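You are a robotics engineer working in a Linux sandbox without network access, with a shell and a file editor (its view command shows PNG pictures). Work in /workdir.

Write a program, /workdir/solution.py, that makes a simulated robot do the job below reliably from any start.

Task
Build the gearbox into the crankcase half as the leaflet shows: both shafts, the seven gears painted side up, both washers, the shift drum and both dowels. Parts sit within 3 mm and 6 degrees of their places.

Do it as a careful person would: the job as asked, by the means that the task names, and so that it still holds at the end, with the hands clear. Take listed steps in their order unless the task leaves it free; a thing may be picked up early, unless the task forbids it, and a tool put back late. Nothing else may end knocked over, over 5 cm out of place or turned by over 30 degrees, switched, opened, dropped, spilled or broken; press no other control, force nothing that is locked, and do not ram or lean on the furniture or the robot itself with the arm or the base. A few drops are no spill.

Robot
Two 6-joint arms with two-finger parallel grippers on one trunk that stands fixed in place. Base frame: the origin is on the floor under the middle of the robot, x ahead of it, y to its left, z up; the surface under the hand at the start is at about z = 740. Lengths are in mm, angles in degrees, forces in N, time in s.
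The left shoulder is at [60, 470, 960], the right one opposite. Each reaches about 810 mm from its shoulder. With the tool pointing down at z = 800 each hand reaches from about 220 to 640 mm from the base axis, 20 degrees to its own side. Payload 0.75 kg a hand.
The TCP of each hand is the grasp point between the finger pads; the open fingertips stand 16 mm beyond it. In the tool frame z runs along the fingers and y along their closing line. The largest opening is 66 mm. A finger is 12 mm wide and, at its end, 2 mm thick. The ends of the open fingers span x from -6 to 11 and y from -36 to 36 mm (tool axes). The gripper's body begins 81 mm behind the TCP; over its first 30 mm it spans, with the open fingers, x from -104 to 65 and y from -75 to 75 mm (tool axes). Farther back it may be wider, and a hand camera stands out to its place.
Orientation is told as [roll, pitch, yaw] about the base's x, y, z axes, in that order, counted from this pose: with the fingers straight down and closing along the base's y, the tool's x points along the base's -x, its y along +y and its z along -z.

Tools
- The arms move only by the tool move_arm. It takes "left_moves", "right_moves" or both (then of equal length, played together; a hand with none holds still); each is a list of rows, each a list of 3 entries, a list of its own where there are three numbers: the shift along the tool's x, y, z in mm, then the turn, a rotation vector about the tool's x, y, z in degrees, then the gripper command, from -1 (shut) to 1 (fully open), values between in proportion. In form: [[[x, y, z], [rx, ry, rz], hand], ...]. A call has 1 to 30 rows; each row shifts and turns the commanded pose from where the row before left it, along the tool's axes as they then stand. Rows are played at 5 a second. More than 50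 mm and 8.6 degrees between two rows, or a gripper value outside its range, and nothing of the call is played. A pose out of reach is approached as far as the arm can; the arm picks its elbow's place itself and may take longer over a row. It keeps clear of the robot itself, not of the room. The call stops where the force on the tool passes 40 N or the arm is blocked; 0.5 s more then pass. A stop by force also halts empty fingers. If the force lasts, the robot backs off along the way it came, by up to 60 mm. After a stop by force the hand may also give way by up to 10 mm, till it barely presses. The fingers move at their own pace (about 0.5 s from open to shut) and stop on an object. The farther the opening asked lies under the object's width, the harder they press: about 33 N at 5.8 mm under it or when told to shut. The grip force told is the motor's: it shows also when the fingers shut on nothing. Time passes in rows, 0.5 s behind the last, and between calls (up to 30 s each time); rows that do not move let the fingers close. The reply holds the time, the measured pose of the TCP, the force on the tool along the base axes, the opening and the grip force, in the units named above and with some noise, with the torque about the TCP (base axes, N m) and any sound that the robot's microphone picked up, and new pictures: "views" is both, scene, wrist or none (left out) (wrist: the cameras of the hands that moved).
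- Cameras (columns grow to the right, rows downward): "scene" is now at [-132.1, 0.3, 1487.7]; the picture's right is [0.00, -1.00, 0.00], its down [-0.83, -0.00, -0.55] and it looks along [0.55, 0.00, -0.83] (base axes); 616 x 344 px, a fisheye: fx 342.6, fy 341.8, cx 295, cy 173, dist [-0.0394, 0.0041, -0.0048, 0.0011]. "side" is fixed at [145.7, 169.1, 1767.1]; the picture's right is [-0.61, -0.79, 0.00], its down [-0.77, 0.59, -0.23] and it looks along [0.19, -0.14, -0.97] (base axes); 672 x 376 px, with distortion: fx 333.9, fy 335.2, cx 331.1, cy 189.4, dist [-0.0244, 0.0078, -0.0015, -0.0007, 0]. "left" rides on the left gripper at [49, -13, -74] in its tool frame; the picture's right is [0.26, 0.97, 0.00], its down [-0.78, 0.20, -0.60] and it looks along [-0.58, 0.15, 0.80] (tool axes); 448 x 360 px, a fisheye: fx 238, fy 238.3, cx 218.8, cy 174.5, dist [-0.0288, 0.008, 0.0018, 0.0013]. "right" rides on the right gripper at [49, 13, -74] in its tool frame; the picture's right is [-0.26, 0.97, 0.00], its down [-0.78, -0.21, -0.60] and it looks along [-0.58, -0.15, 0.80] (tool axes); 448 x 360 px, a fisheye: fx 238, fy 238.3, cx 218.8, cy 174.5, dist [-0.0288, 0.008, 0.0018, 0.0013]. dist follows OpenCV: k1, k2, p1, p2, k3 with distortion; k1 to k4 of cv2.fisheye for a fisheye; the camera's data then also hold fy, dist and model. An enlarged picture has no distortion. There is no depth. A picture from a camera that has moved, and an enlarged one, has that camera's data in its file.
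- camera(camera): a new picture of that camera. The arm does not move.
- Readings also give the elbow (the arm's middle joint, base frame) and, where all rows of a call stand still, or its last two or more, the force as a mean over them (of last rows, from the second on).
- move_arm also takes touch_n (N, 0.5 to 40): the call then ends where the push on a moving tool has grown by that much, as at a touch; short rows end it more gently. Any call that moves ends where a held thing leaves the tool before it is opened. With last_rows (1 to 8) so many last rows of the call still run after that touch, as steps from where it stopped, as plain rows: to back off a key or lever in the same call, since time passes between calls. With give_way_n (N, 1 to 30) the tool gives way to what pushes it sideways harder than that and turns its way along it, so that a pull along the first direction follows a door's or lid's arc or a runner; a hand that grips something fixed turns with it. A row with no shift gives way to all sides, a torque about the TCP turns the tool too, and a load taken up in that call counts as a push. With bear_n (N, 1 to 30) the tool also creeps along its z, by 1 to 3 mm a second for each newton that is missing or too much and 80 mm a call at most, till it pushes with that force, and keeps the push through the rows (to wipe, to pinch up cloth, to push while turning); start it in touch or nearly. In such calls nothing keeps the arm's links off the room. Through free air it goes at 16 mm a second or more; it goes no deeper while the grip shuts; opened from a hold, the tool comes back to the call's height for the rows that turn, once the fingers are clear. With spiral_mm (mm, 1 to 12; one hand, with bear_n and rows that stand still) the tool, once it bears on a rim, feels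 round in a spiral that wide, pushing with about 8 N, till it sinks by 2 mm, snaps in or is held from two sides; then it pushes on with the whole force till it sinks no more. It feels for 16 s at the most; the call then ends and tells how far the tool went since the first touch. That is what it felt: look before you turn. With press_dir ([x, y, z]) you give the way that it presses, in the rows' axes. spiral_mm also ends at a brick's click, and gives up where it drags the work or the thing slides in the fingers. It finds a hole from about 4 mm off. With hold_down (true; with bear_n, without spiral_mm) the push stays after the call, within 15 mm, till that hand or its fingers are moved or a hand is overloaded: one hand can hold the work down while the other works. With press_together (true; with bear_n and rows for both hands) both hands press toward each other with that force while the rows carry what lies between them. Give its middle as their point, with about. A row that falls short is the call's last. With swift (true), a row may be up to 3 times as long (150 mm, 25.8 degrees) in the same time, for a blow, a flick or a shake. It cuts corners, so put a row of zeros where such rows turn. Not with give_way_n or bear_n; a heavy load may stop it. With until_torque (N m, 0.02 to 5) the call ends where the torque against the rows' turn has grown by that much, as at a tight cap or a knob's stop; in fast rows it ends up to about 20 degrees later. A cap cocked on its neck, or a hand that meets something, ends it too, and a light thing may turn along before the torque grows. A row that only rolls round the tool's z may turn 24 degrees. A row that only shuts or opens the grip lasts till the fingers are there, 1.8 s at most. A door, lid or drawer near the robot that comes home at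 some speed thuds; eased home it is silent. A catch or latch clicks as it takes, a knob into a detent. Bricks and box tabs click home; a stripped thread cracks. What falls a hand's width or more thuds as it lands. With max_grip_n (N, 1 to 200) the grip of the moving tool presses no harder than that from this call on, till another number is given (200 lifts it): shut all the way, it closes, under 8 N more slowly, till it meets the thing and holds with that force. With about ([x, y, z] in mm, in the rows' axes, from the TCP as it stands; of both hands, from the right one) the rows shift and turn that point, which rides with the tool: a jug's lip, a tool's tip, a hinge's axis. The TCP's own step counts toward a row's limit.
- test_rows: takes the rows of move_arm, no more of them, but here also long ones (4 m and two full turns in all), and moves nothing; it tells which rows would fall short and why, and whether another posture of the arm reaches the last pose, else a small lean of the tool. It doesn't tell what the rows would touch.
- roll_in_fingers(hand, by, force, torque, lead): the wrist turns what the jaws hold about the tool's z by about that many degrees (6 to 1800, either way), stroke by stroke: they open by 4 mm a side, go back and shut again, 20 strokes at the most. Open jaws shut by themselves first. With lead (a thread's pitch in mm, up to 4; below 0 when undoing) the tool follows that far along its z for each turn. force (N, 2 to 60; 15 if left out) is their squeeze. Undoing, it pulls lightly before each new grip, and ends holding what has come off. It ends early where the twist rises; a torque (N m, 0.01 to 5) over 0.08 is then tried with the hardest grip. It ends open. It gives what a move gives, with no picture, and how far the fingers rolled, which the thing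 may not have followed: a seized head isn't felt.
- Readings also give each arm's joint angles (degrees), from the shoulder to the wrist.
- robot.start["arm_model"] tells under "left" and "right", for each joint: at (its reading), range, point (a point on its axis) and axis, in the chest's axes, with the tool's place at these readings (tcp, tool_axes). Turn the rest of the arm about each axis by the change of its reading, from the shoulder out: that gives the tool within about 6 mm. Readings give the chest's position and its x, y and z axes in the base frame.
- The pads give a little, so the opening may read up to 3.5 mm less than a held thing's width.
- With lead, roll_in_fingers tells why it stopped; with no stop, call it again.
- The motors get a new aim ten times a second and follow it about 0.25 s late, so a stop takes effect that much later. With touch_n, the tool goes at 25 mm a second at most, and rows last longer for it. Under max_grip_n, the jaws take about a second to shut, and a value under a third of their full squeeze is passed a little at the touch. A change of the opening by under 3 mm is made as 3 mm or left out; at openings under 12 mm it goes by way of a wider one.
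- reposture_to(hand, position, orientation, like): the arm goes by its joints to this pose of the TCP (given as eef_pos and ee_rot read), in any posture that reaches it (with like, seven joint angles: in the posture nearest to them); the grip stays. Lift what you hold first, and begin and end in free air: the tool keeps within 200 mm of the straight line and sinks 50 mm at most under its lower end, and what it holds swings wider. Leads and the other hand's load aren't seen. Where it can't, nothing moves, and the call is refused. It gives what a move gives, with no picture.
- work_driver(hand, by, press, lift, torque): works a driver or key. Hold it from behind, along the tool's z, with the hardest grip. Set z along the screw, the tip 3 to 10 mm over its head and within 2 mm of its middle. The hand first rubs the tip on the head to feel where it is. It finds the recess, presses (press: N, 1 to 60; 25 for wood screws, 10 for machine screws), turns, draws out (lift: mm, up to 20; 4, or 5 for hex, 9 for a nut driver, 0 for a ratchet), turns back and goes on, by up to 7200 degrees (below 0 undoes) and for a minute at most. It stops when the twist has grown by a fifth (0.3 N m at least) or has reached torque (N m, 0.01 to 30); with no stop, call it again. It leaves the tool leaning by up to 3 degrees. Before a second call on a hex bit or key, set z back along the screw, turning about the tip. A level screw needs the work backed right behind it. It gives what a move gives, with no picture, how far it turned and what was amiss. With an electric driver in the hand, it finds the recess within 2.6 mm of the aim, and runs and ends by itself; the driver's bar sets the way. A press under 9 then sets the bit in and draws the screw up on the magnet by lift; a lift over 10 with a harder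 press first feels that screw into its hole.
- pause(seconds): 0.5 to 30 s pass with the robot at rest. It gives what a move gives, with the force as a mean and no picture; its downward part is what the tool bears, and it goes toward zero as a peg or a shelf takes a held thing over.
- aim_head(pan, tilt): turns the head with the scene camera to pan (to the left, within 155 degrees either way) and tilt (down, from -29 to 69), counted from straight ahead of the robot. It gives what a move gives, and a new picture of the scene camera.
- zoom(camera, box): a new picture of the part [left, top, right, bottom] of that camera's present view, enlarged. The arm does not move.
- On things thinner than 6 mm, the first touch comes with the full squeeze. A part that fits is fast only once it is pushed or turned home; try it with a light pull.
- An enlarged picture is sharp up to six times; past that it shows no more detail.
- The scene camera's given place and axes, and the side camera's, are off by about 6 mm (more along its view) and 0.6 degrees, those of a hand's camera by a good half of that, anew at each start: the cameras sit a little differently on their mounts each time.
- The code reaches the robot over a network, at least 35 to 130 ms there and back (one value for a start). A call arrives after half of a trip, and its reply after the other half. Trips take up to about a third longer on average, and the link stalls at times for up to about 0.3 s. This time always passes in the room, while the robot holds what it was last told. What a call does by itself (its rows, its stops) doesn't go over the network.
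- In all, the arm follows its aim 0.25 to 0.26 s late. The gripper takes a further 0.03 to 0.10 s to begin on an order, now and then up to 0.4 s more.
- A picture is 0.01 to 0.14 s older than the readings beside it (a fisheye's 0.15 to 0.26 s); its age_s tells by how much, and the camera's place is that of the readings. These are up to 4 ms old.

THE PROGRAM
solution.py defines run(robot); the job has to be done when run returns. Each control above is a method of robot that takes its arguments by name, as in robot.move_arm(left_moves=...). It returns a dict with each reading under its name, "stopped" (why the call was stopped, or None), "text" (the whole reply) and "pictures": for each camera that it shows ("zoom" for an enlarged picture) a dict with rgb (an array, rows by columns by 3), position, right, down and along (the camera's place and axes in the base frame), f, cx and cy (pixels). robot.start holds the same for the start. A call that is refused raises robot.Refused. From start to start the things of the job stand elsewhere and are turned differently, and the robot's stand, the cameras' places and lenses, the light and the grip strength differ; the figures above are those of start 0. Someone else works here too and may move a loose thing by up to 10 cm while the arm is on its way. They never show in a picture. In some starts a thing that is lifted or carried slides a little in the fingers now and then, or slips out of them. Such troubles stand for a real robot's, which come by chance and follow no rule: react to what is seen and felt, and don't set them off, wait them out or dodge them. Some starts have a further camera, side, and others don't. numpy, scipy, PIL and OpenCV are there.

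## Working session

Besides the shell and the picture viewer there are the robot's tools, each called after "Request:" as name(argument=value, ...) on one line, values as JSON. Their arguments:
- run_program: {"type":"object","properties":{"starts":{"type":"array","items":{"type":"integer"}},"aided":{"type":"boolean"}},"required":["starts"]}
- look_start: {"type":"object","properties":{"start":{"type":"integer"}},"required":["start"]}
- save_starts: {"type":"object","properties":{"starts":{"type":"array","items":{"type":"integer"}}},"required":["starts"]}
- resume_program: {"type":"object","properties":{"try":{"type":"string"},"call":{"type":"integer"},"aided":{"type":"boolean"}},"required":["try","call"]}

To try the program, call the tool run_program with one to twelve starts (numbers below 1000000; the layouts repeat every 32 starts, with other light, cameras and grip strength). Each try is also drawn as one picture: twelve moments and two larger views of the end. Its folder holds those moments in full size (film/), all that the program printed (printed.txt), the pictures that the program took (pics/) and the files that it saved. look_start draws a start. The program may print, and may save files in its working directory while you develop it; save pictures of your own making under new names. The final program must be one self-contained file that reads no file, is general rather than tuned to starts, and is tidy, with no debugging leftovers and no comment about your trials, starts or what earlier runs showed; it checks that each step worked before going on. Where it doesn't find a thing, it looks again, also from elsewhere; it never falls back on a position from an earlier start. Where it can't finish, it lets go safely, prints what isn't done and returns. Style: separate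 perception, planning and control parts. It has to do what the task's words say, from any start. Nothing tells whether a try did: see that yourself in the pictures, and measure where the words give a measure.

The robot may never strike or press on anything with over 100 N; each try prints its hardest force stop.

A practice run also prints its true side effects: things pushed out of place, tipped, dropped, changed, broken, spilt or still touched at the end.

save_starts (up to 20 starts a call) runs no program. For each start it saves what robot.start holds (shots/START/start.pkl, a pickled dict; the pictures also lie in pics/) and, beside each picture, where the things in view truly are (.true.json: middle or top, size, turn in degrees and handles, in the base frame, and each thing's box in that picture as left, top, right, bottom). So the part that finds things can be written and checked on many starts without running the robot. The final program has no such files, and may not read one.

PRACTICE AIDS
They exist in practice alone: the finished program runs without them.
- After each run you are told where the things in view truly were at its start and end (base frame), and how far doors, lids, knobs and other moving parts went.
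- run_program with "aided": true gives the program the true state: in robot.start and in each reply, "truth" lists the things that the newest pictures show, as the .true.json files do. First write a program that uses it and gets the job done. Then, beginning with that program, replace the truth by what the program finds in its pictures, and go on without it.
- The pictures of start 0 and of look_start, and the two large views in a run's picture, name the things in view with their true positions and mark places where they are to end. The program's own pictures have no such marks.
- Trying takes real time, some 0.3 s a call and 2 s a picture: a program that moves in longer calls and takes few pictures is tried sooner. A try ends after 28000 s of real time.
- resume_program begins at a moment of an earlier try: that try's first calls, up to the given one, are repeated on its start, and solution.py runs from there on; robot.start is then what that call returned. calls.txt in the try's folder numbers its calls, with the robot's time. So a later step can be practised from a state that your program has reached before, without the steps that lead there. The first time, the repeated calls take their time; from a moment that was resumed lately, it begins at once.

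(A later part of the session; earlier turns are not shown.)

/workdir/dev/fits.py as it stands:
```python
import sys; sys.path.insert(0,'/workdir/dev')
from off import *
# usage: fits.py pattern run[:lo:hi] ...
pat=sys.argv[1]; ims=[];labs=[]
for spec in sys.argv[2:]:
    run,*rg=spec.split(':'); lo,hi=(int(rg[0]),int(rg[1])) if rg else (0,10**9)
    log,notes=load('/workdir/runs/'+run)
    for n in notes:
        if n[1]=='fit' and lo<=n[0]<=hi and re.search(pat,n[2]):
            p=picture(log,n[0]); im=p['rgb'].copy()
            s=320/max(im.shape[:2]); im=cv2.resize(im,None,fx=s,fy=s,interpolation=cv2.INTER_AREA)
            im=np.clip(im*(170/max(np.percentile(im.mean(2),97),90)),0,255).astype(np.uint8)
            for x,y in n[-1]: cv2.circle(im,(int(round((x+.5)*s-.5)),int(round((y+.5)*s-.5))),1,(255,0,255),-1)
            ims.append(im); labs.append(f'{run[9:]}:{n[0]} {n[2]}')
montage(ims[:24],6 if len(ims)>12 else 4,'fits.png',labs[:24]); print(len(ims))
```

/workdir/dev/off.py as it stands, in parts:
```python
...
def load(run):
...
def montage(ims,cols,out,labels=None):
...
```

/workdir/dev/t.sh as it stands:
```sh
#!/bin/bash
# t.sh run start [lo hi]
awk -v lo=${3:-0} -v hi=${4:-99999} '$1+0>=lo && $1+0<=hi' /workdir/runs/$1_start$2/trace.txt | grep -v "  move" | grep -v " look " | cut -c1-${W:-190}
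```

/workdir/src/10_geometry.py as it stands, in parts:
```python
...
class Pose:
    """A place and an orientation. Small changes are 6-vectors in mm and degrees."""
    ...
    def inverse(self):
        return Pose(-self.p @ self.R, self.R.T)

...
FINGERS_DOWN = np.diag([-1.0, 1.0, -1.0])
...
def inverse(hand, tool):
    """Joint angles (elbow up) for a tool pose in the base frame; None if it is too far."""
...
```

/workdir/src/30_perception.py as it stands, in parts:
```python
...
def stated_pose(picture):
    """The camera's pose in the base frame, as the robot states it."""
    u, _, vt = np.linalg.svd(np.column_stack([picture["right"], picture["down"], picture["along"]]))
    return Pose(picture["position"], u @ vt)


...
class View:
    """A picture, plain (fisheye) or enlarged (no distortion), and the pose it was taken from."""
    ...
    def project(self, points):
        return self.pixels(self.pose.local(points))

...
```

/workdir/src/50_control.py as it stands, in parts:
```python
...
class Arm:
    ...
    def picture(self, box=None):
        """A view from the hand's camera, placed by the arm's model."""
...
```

View /workdir/view/fits.png

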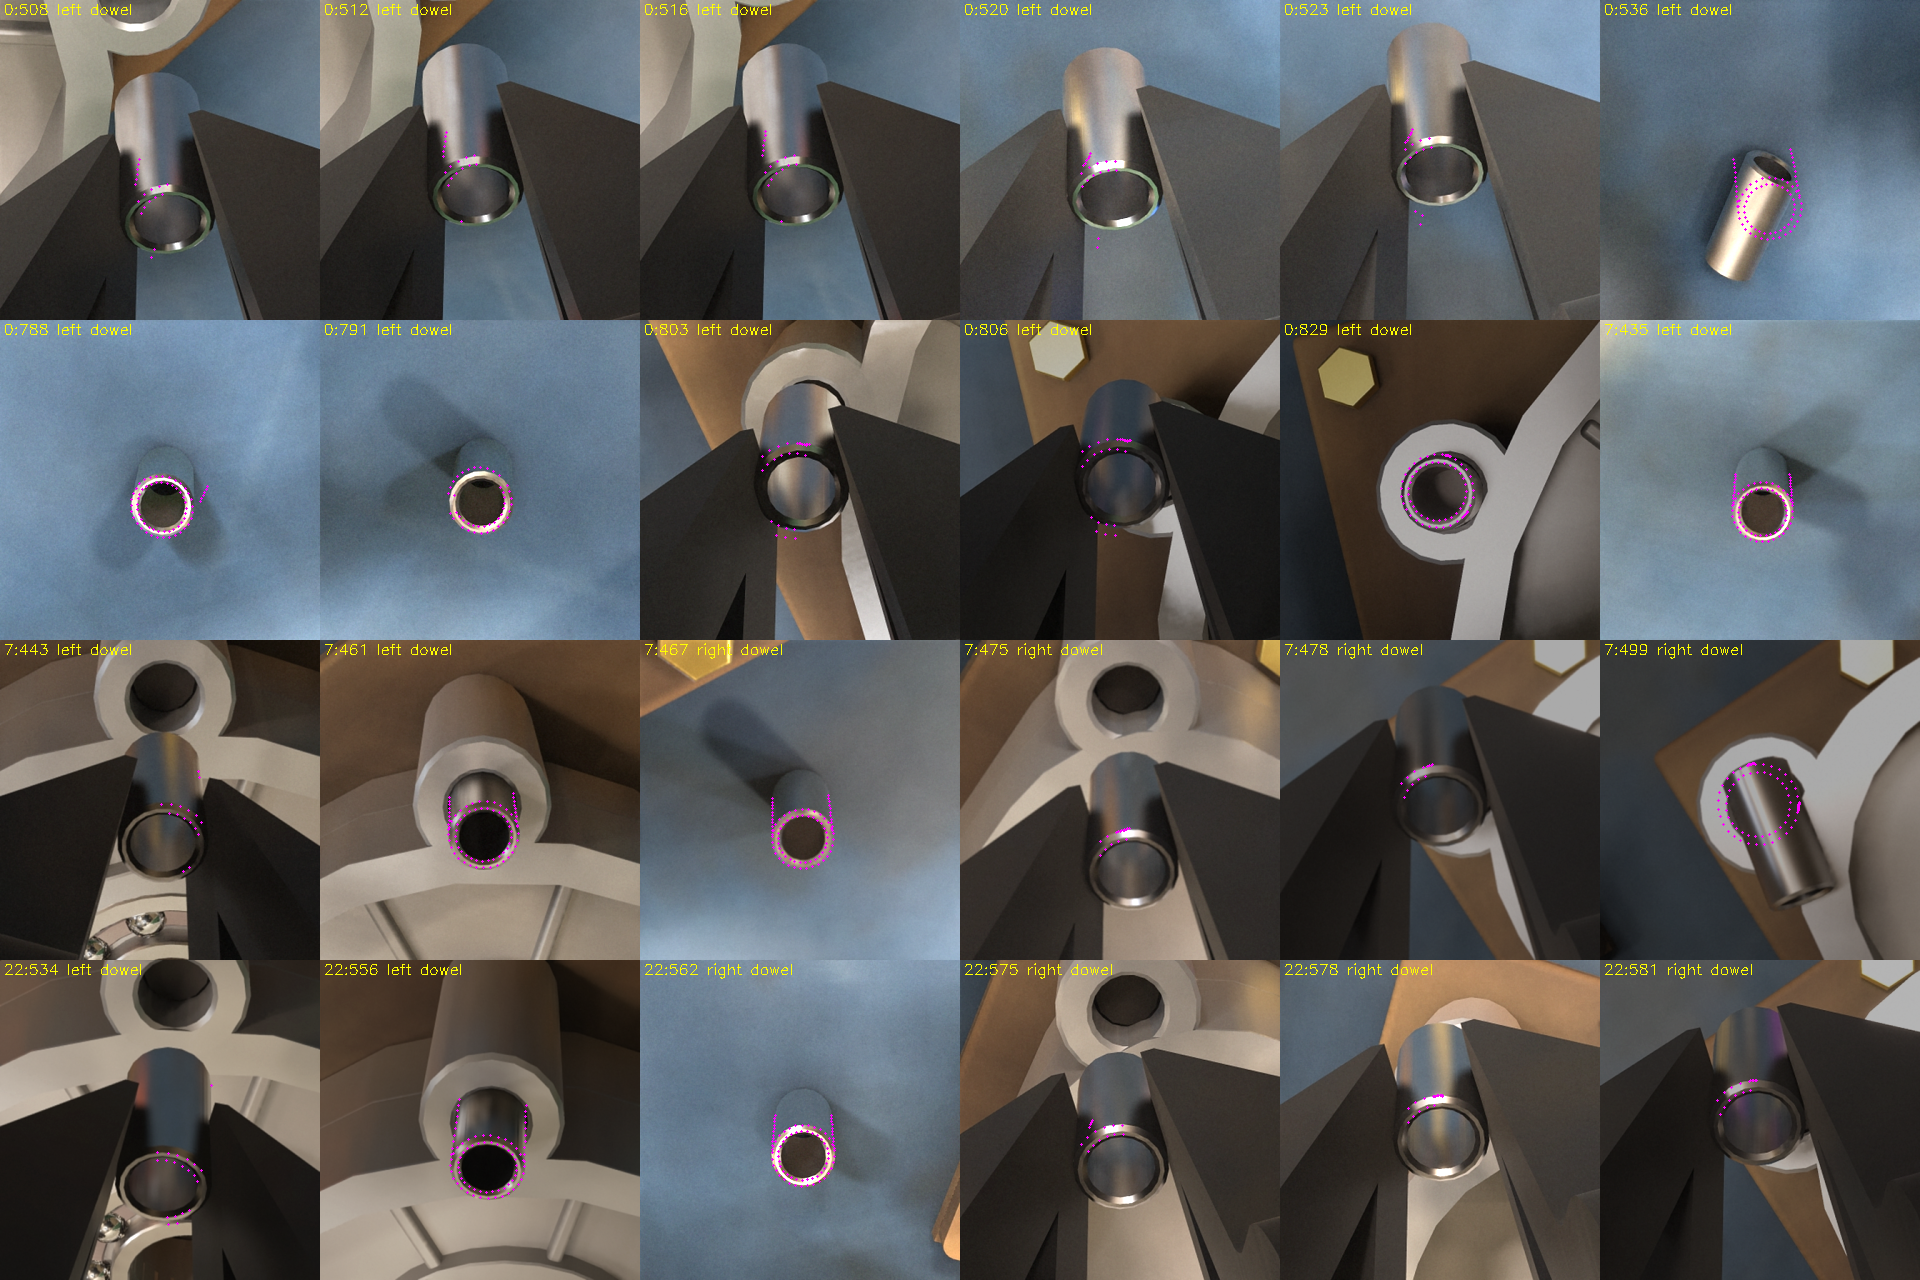

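```bash
cd /workdir && cat > dev/g2.py <<'EOF'
exec(open('/workdir/dev/fd.py').read())
SEC=eval(sys.argv[1])
ims=[]
for run,i,hand,w in [('016_start7',475,'right',8.6),('016_start7',474,'right',8.6),('016_start7',434,'right',66),('016_start0',157-6,'left',66),('016_start0',508,'right',8.6),('016_start7',376,'right',26.2)]:
    log,notes=load('/workdir/runs/'+run); p=picture(log,i); hand=log[i][1]['camera']
    r=log[0][2]; R=Rotation.from_euler("xyz", r[hand+"_ee_rot"], degrees=True).as_matrix()
    mount=Pose(r[hand+'_eef_pos'],R@FINGERS_DOWN).inverse()@stated_pose(r['pictures'][hand])
    v=View(p,mount); S=640/v.size[0]
    im=np.clip(cv2.resize((v.rgb/255)**0.6*255,None,fx=S,fy=S,interpolation=cv2.INTER_CUBIC),0,255).astype(np.uint8)
    for sg in (1,-1):
        C=[np.array([(x,sg*(y+w/2),z) for x,y in [(a,c),(b,c),(b,d),(a,d)]]) for z,a,b,c,d in SEC]
        segs=[(c[k],c[(k+1)%4]) for c in C for k in range(4)]+[(c[k],e[k]) for c,e in zip(C,C[1:]) for k in range(4)]
        for a,b in segs:
            P=(v.project(np.linspace(a,b,12))+.5)*S-.5
            cv2.polylines(im,[np.round(P).astype(np.int32)],False,(255,0,255),1)
    ims.append(im)
montage(ims,3,'a.png')
EOF
python3 dev/g2.py "[(16.3,-3.3,8.3,0,2),(-5,-11,12.5,0,11),(-42,-27,21,0,27)]"
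```

```text
(no output)
```

View /workdir/view/a.png

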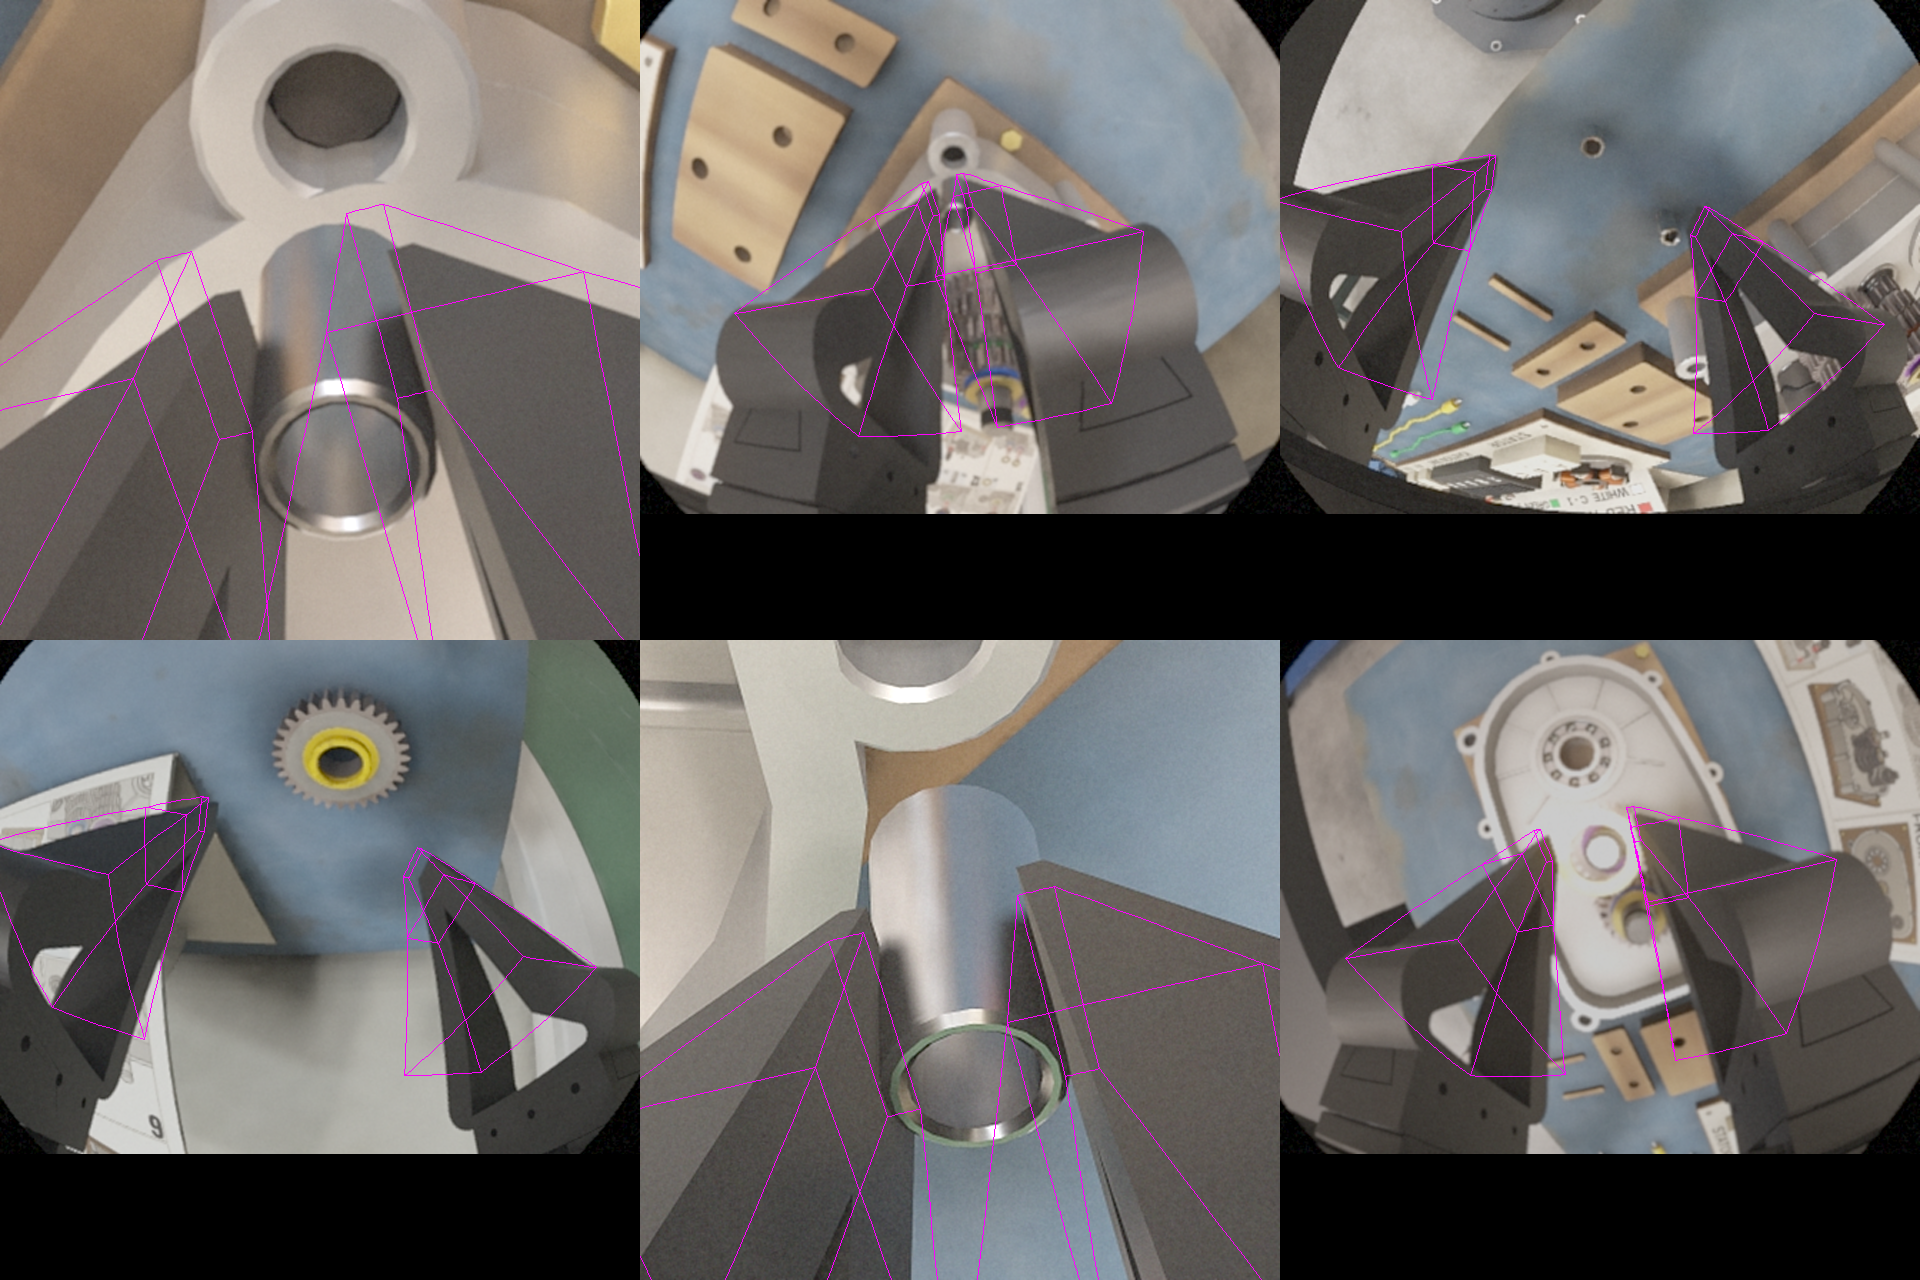

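```bash
cd /workdir && python3 dev/fits.py "drum|main shaft's" 016_start2:430:560 016_start18:500:540 016_start0:430:500 016_start7:390:430; dev/t.sh 016 2 432 560 | head -50
```

```text
19
 433 measure shift drum 73 118 70 118 0.8 [-192.9  -316.36  740.41] [-0.01  0.    1.  ] moved [0.27 0.75 0.32]
 440 at part -0.0 [-0.18  1.12  0.05] [-0.9  0.3  3.1]
 441 gripped 34.2 [-0.48  1.57  0.53] [4.  0.9 9.6]
 444 held shift drum 68 105 shift [-2.34 -0.33  2.03] turn [0.27 0.39 0.07] w 34.2
 444 replanned 0.8 [ 0.16  0.87  2.03 -0.44 -0.2  -0.  ]
 453 over mouth [-0.23  0.93 -2.93]
 463 entered 4.3 [ -1.71  -2.77 -12.31] [ 6.2  4.9 14.1]
 464 felt [ 37.28 -83.19 846.64] ['time_s: 690.1', 'the right tool went since the first touch: [-0.4, -1.5, -2.4]']
 466 anchored [ 37.38 -83.09 846.64]
 472 down 6.9 [-2.15 -1.16 -6.91] [12.   7.4 14. ]
 472 TROUBLE holding it does not go in
 476 held shift drum 15 68 shift [ -9.69   0.15 -14.39] turn [  0.16 -11.79  -0.02] w 34.2
 476 replanned 0.8 [0. 0. 0. 0. 0. 0.]
 487 over mouth [-0.72 -0.38 -5.48]
 489 entered -0.0 [-0.47 -0.76 -7.96] [ 3.8  4.4 -0.8]
 497 down 6.4 [-3.05 -3.49 -6.36] [ 2.4  0.9 17. ]
 497 TROUBLE holding it does not go in
 501 held shift drum 17 68 shift [ -9.66  -0.13 -14.57] turn [  0.37 -11.82   0.03] w 34.2
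 501 replanned 0.8 [0. 0. 0. 0. 0. 0.]
 505 over mouth [-0.04 -0.3  -4.89]
 508 entered -0.4 [-0.8  -0.36 -7.58] [-16.3 -12.9  -3.9]
 514 down 6.5 [-2.35 -2.36 -6.46] [ 7.   4.5 16.1]
 514 TROUBLE holding it does not go in
 518 held shift drum 19 92 shift [-8.92 -0.3   1.03] turn [-0.11 -7.32 -0.06] w 34.2
 518 replanned 0.2 [0. 0. 0. 0. 0. 0.]
 520 over mouth [ 0.34  0.27 -3.75]
 523 entered 0.5 [-1.37 -0.12 -8.66] [6.8 4.  6.8]
 525 down 7.8 [-2.83 -1.61 -7.82] [ 0.5 -0.6 10.3]
 525 TROUBLE shift drum it does not go in
 528 plan shift drum right 0.2 0.7 lean 14 14 
 531 measure shift drum 28 179 32 179 0.07 [ -31.02 -182.74  785.26] [ 0. -0.  1.] moved [-15.22   6.77   0.42]
 531 TROUBLE shift drum it is not where it was seen
 533 comb [ -53.   -210.    759.35] 493 225 0.0013986747338600107 right
 536     sighting 0.59 [ -52.41 -142.12  758.7 ] [ 1.   -0.    0.02]
 536 found shift drum [ -52.41 -142.12  758.7 ] [ 1.   -0.    0.02]
 536 TROUBLE shift drum there is no way to take it
 538 TROUBLE shift drum there is no way to take it
 540 TROUBLE shift drum there is no way to take it
 542 TROUBLE shift drum there is no way to take it
 544 TROUBLE shift drum there is no way to take it
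 546 TROUBLE shift drum there is no way to take it
```

View /workdir/view/fits.png

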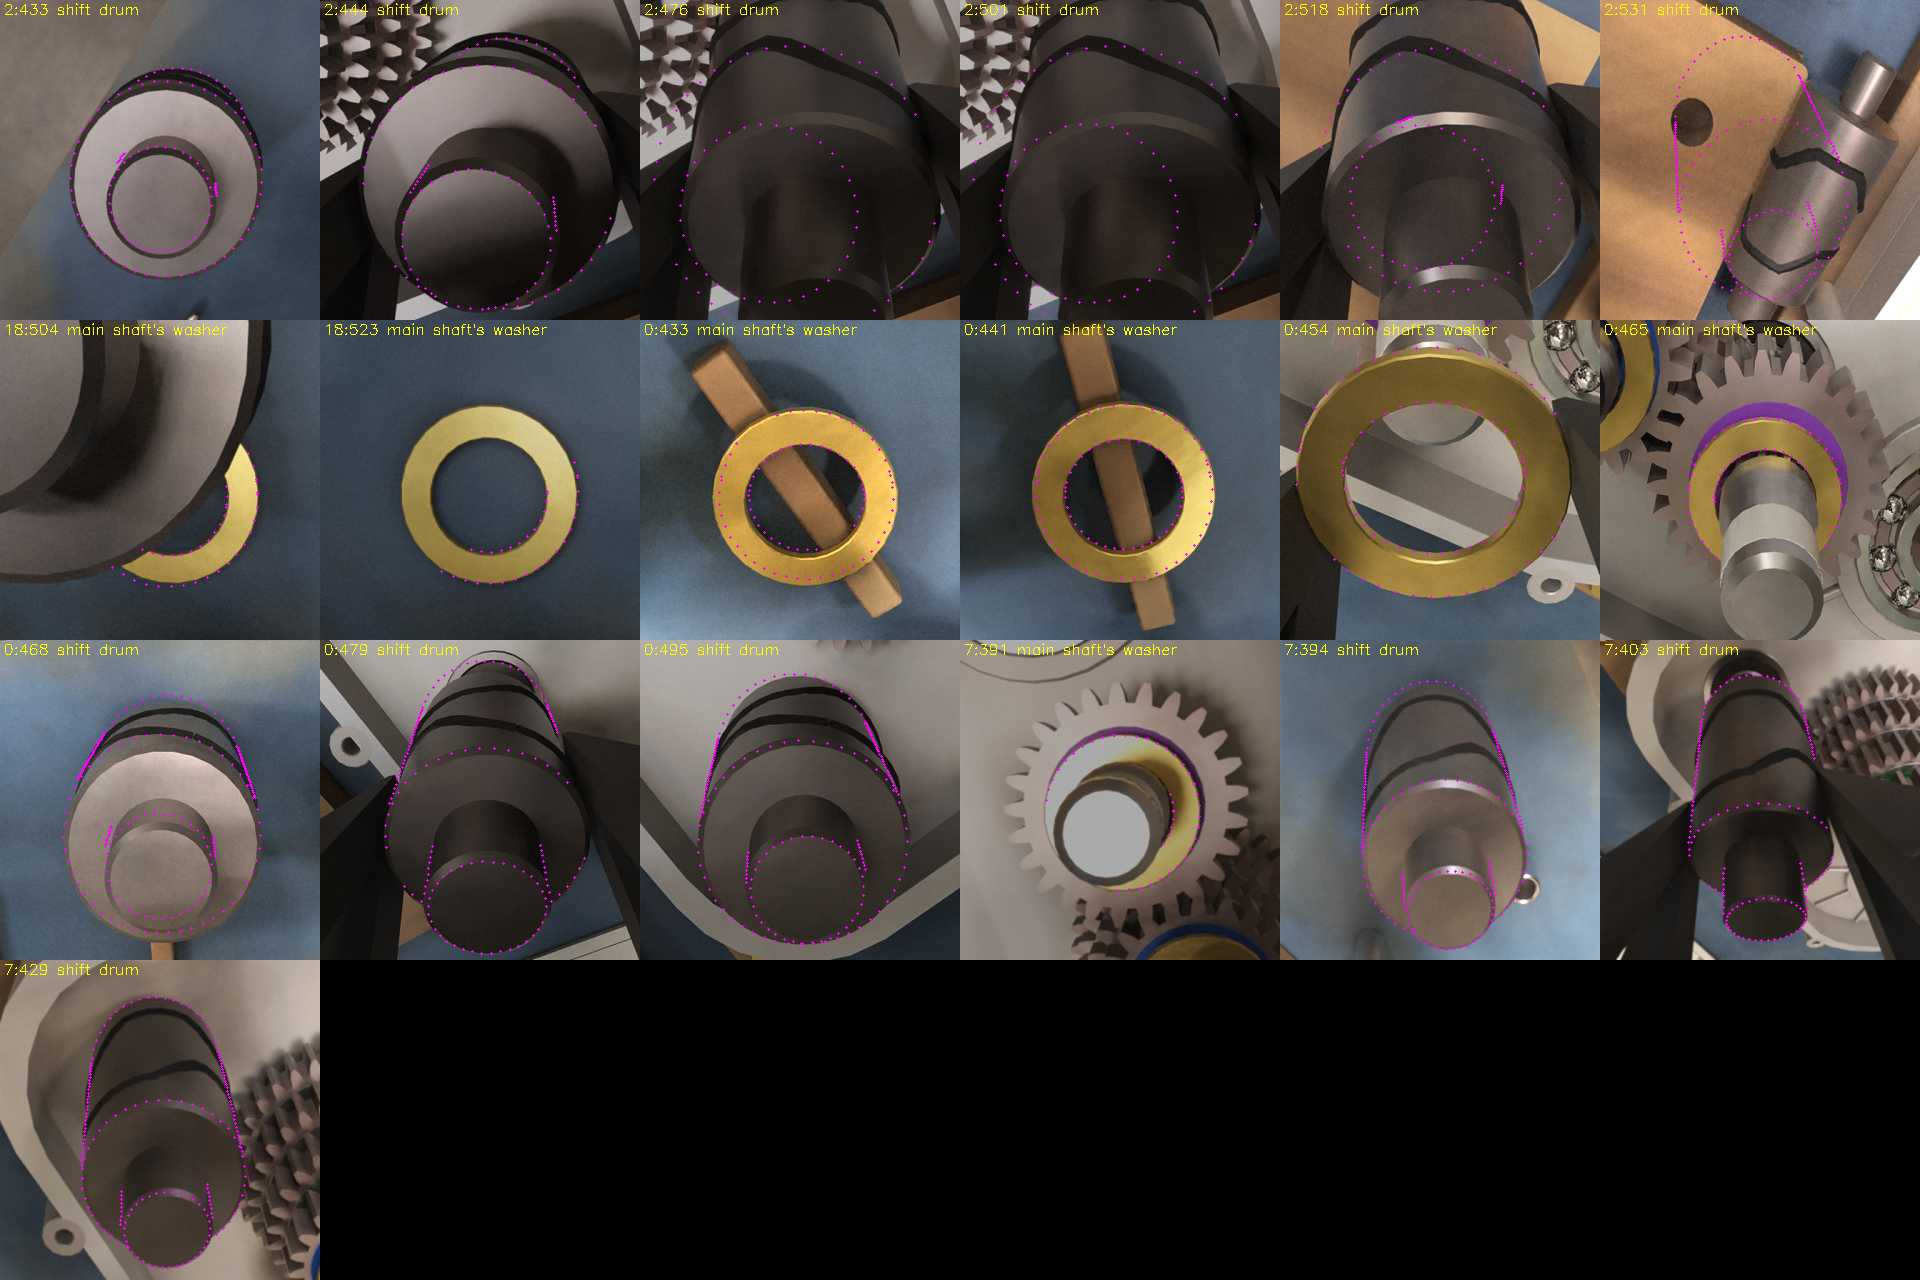

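```bash
cd /workdir && awk '$1>=441 && $1<=473' runs/016_start2/trace.txt | cut -c1-170; awk '$1>=479 && $1<=493' runs/016_start0/trace.txt | cut -c1-170;  awk '$1>=403 && $1<=426' runs/016_start7/trace.txt | cut -c1-170
```

```text
 441 gripped 34.2 [-0.48  1.57  0.53] [4.  0.9 9.6]
 442     move 7 [ 37.1  -81.48 866.65] miss [ 0.05 -1.58  3.58] F [2.8 1.8 1. ] lead [-0.1  -1.31  0.58  0.13 -0.48 -0.25] w 34.2
 443 look right 123 123 [ 2.45  0.07 -1.62 -0.03  0.85  0.04]
 444 held shift drum 68 105 shift [-2.34 -0.33  2.03] turn [0.27 0.39 0.07] w 34.2
 444 replanned 0.8 [ 0.16  0.87  2.03 -0.44 -0.2  -0.  ]
 445     move 1 [ 37.44 -82.29 861.35] miss [ 0.38 -0.07  0.09] F [2.8 1.3 1.4] lead [-0.23 -0.86  0.01  0.04 -0.23 -0.34] w 34.2
 446     move 1 [ 37.16 -82.7  852.85] miss [0.63 0.5  2.08] F [-7.5 -5.5 -0.3] lead [-0.13 -1.18  0.27  0.27 -0.57 -0.52] w 34.2
 447     move 1 [ 36.55 -81.79 854.35] miss [ 1.29 -0.14  0.35] F [ 2.3  1.5 -2.4] lead [-0.03 -2.19 -0.31  0.09 -0.35 -0.22] w 34.2
 448     move 1 [ 38.26 -81.4  854.55] miss [-0.51 -0.45  0.25] F [ 3.1  2.6 -3.2] lead [-0.3  -2.13 -0.48  0.25 -0.17 -0.22] w 34.2
 449     move 1 [ 36.86 -82.5  850.85] miss [0.78 0.7  3.82] F [-1.  -1.8 -5.4] lead [-0.14 -2.19 -1.11  0.22  0.5  -0.11] w 34.2
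 450     move 1 [ 36.46 -82.89 851.85] miss [1.18 1.06 2.71] F [-0.5 -1.  -4.6] lead [-0.17 -2.25 -1.16  0.16  0.25  0.22] w 34.2
 451     move 1 [ 37.16 -82.49 854.05] miss [0.59 0.62 0.62] F [-9.4 -7.5 -6.3] lead [-0.1  -2.11 -1.25 -0.04  0.26  0.3 ] w 34.2
 452     move 1 [ 40.05 -81.09 859.55] miss [-2.31 -0.83 -4.76] F [ 5.   4.  -1.9] lead [-0.05 -2.19 -0.26  0.21 -0.4  -0.09] w 34.2
 453     move 1 [ 37.96 -82.69 853.75] miss [-0.36  0.9   1.08] F [11.4  8.6 -2.2] lead [ 0.12 -2.23 -0.3   0.26 -0.17  0.  ] w 34.2
 453 over mouth [-0.23  0.93 -2.93]
 454     move 1 [ 37.96 -82.79 852.65] miss [-0.23  1.03 -1.9 ] F [-10.   -8.4  -1.7] lead [ 0.14 -0.71 -0.93  0.26 -0.16  0.15] w 34.2
 455     move 1 [ 38.96 -81.39 852.75] miss [-1.35 -0.35 -3.1 ] F [-2.8 -3.3 -0.2] lead [ 0.17 -0.57 -0.76  0.18  0.01  0.2 ] w 34.2
 456     move 1 [ 38.67 -81.7  849.25] miss [-1.31 -0.31  0.52] F [15.3 13.8 -3.9] lead [ 0.18 -3.32  0.3   0.29 -0.39 -0.29] w 34.2
 457     move 1 [ 37.97 -81.3  849.14] miss [-0.53 -0.65 -2.89] F [16.4 14.3 -0.3] lead [ 0.13 -2.74 -0.04  0.24 -0.21 -0.02] w 34.2
 458     move 1 [ 37.87 -81.19 849.24] miss [-0.68 -0.96 -3.09] F [ 8.2  6.8 -3.8] lead [-0.09 -2.88  0.44  0.27 -0.65 -0.06] w 34.2
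 459     move 1 [ 37.97 -81.29 849.14] miss [-0.89 -0.96 -2.88] F [14.9 13.6  1.5] lead [-0.11 -2.8   0.64  0.17 -0.84 -0.17] w 34.2
 460     move 1 [ 38.07 -81.29 849.04] miss [-1.02 -1.19 -2.88] F [14.6 12.6  1.9] lead [-0.14 -2.7   0.83  0.19 -0.99 -0.19] w 34.2
 461     move 1 [ 37.78 -81.69 849.04] miss [-0.85 -1.   -2.98] F [13.5 12.4  3. ] lead [-0.12 -2.14  0.1   0.04 -0.41 -0.19] w 34.2
 462     move 1 [ 37.58 -81.98 849.14] miss [-0.89 -1.13 -3.06] F [13.2 11.3  3.9] lead [-0.13 -1.99  0.24 -0.05 -0.6  -0.21] w 34.2
 463     move 1 [ 37.68 -81.28 848.94] miss [-1.17 -1.92 -2.75] F [ 6.2  4.9 14.1] lead [-0.03  0.4   0.26 -0.3  -0.26  0.16] w 34.2
 463 entered 4.3 [ -1.71  -2.77 -12.31] [ 6.2  4.9 14.1]
 464 felt [ 37.28 -83.19 846.64] ['time_s: 690.1', 'the right tool went since the first touch: [-0.4, -1.5, -2.4]']
 466 anchored [ 37.38 -83.09 846.64]
 467     move 1 [ 37.38 -82.99 846.65] miss [-0.29  0.04 -3.99] F [-3.8 -4.6  5.7] lead [ 0.15 -0.42  0.29  0.08 -0.81 -0.21] w 34.2
 468     move 1 [ 37.88 -82.29 846.34] miss [-0.68 -0.67 -3.69] F [-1.9 -2.8  7.4] lead [ 0.06 -0.16  0.22  0.16 -0.63 -0.31] w 34.2
 469     move 1 [ 37.98 -82.29 846.34] miss [-0.97 -0.8  -3.98] F [-1.5 -2.9  8.3] lead [-0.01 -0.48  0.91  0.24 -1.25 -0.45] w 34.2
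 470     move 1 [ 38.89 -80.79 844.24] miss [-1.87 -2.3  -1.88] F [10.3  9.3 10.3] lead [ 0.08 -0.71  0.51 -0.23 -0.27  0.18] w 34.2
 471     move 1 [ 38.69 -81.09 844.24] miss [-1.85 -2.31 -3.9 ] F [16.1 12.4  2.3] lead [ 0.08 -2.04  0.68 -0.4  -0.29  0.26] w 34.2
 472     move 1 [ 38.09 -82.89 843.54] miss [-1.43 -0.53 -3.19] F [12.   7.4 14. ] lead [ 0.2   0.73  0.02 -0.28  0.32  0.21] w 34.2
 472 down 6.9 [-2.15 -1.16 -6.91] [12.   7.4 14. ]
 472 TROUBLE holding it does not go in
 473     move 2 [ 37.77 -83.78 854.24] miss [0.33 0.89 4.3 ] F [-1.9 -2.3 -8.3] lead [-0.06 -3.58  0.15  0.33 -0.7  -0.11] w 34.2
 479 held shift drum 73 146 shift [ 2.41 -0.38  0.2 ] turn [0.71 3.19 0.09] w 34.2
 479 replanned 0.3 [-1.65  0.1   0.44 -0.42 -3.24 -0.02]
 480     move 1 [ 39.99 -79.41 856.48] miss [1.13 0.57 6.02] F [14.9 12.5 -4.7] lead [ 0.22 -3.65  0.2  -0.43 -0.53  0.3 ] w 34.2
 481     move 1 [ 40.5  -79.83 857.5 ] miss [0.2  0.94 2.99] F [14.3 11.9 -4.8] lead [ 0.17 -3.33 -0.42 -0.1   0.08  0.15] w 34.2
 482     move 1 [ 39.99 -78.82 856.9 ] miss [ 0.41 -0.04 -3.02] F [-0.4 -1.9  0.1] lead [ 0.13 -1.    0.11  0.08 -0.7   0.17] w 34.2
 483     move 1 [ 40.26 -79.22 852.21] miss [0.01 0.28 1.8 ] F [ 3.6  3.3 -3.8] lead [-0.1  -2.09 -0.49  0.06  0.09 -0.  ] w 34.2
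 483 over mouth [-0.11  0.2  -2.46]
 484     move 1 [ 39.95 -79.22 850.91] miss [ 0.22  0.23 -1.7 ] F [-0.1 -2.  -1.3] lead [ 0.11 -0.85 -0.37 -0.03 -0.24 -0.11] w 34.2
 485     move 1 [ 40.55 -78.92 849.71] miss [-0.39 -0.09 -1.8 ] F [-2.9 -2.1  2.2] lead [ 0.05 -0.89 -0.03 -0.03 -0.54 -0.11] w 34.2
 486     move 1 [ 41.03 -78.51 849.61] miss [-0.85 -0.48 -2.89] F [5.  5.2 9.7] lead [ 0.14 -0.7   0.08 -0.04 -0.57 -0.1 ] w 34.2
 486 entered 5.9 [ -1.07  -0.71 -13.85] [5.  5.2 9.7]
 487 STOPPED stopped in row 1 (right hand): it sank and bears again, or is held from two sides; the commanded pose is now the measured one
 487 felt [ 38.41 -79.1  835.59] ['time_s: 666.1', 'the right tool went since the first touch: [-2.5, -0.3, -14.1]', 'stopped in row 1 (right hand): it sank and bears aga
 489 anchored [ 38.41 -79.1  835.49]
 489 down 0.3 [ 0.79 -1.07  0.25] [-1.1 -0.1  7.6]
 490     move 1 [ 38.41 -79.1  835.59] miss [-0.  -0.  -0.1] F [2.4 2.  0. ] lead [ 0.   -1.59 -0.35  0.05 -0.01 -0.  ] w 34.2
 492     move 5 [ 38.92 -79.37 892.38] miss [-0.02  0.37  2.14] F [ 0.3  0.4 -5.6] lead [-0.04 -2.74 -0.86  0.11  0.43 -0.13] w 41.2
 403 held shift drum 69 150 shift [-2.77  1.72  1.77] turn [-1.35 -1.31  0.34] w 34.6
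 403 replanned 0.8 [-0.25 -1.66  0.94 -1.53 -1.14 -0.02]
 404     move 1 [ 38.7  -80.43 859.07] miss [-0.23  0.41  2.35] F [16.8 14.8 -3.2] lead [ 0.23 -3.73  0.05 -0.13 -0.27 -0.09] w 34.6
 405     move 1 [ 38.02 -80.58 853.92] miss [0.38 0.75 1.23] F [ 9.9  8.  -2.7] lead [ 0.15 -2.44 -0.28  0.13 -0.16 -0.01] w 34.6
 406     move 1 [ 39.23 -79.59 855.17] miss [-1.04 -0.03 -0.32] F [ 9.2  8.4 -3.5] lead [ 0.23 -2.45 -0.61  0.05 -0.01  0.23] w 34.6
 407     move 1 [ 36.32 -79.9  853.33] miss [1.83 0.3  1.45] F [ 4.8  2.9 -4.5] lead [ 0.1  -2.43 -0.4   0.19  0.06 -0.12] w 34.6
 408     move 1 [ 38.12 -79.58 855.89] miss [ 0.05 -0.   -1.03] F [-9.3 -7.1 -5.3] lead [-0.11 -2.34 -0.78  0.03 -0.22  0.14] w 34.6
 408 over mouth [ 0.07 -0.1  -4.97]
 409     move 1 [ 37.83 -79.79 853.39] miss [ 0.4   0.14 -0.5 ] F [-10.8  -9.   -2.9] lead [-0.04 -1.09 -0.64  0.18 -0.03 -0.22] w 34.6
 410     move 1 [ 37.83 -79.9  851.89] miss [ 0.37  0.22 -1.5 ] F [-15.2 -13.7  -2.5] lead [-0.07 -1.06 -0.52  0.25 -0.37 -0.28] w 34.6
 411     move 1 [ 38.54 -79.2  852.08] miss [-0.33 -0.37 -3.18] F [-12.8 -11.8  -1.7] lead [ 0.01 -0.91 -0.7   0.17 -0.47 -0.24] w 34.6
 412     move 1 [ 36.48 -77.34 846.36] miss [ 1.66 -2.36  2.72] F [ 4.4  4.4 -0.6] lead [-0.27 -0.97 -0.83  0.09  0.39 -0.35] w 34.6
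 412 entered 1.4 [ 1.52 -2.67 -9.45] [ 4.4  4.4 -0.6]
 413     move 1 [ 36.58 -77.23 845.86] miss [ 1.49 -2.68 -3.49] F [4.2 5.1 0.5] lead [-0.38 -1.15  0.04  0.22 -0.48 -0.36] w 34.4
 414     move 1 [ 36.49 -77.23 844.58] miss [ 1.58 -2.79 -2.71] F [2.2 4.7 1.5] lead [-0.52 -1.18  0.41  0.2  -0.81 -0.56] w 34.4
 415     move 1 [ 36.89 -77.33 842.38] miss [ 1.28 -2.72 -1.8 ] F [0.9 3.8 2.1] lead [-0.59 -1.09  0.41  0.17 -0.75 -0.53] w 34.4
 416     move 1 [ 36.6  -77.92 838.42] miss [ 1.57 -2.24 -0.02] F [3.3 5.9 3.9] lead [-0.52 -0.89 -0.13 -0.24 -0.3  -0.05] w 34.4
 417     move 1 [ 36.89 -78.29 838.45] miss [ 1.39 -2.35 -1.56] F [10.  12.1  2. ] lead [-0.5  -2.4   0.08 -0.39 -0.57 -0.34] w 34.4
 418     move 1 [ 36.8  -78.4  838.32] miss [ 1.65 -2.52 -1.44] F [11.1 13.7  4.2] lead [-0.62 -2.1  -0.12 -0.42 -0.44 -0.28] w 34.4
 419     move 1 [ 36.9  -78.5  838.33] miss [ 1.32 -2.46 -1.45] F [4.4 8.  1.8] lead [-0.61 -2.2   0.31 -0.44 -0.86 -0.25] w 34.4
 420     move 1 [ 37.01 -78.4  838.21] miss [ 1.2  -2.52 -1.33] F [ 7.5 11.1  6.3] lead [-0.61 -1.9   0.23 -0.44 -0.78 -0.12] w 34.4
 421     move 1 [ 36.81 -78.5  838.29] miss [ 1.28 -2.48 -1.41] F [10.5 14.3  2.1] lead [-0.6  -2.64 -0.07 -0.53 -0.55 -0.09] w 34.4
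 422     move 1 [ 36.62 -78.61 838.07] miss [ 1.31 -2.5  -1.19] F [7.4 9.4 8.1] lead [-0.59 -1.18 -0.31 -0.61 -0.21  0.03] w 34.4
 423     move 1 [ 36.63 -78.61 837.96] miss [ 1.15 -2.63 -1.08] F [ 5.9  8.8 14. ] lead [-0.58 -0.18 -0.2  -0.65 -0.13  0.09] w 34.4
 423 down 1.1 [ 1.02 -3.22 -1.12] [ 5.9  8.8 14. ]
 424     move 1 [ 36.42 -78.61 838.36] miss [ 0.2  0.  -0.4] F [ 2.6  1.8 -3.3] lead [-0.01 -2.43 -0.43  0.24 -0.23 -0.12] w 34.4
 426     move 5 [ 36.37 -78.73 898.48] miss [ 0.05  0.12 -3.5 ] F [-0.3 -0.1 -5.4] lead [ 0.02 -2.71 -1.77 -0.01  0.84  0.02] w 41.4
```

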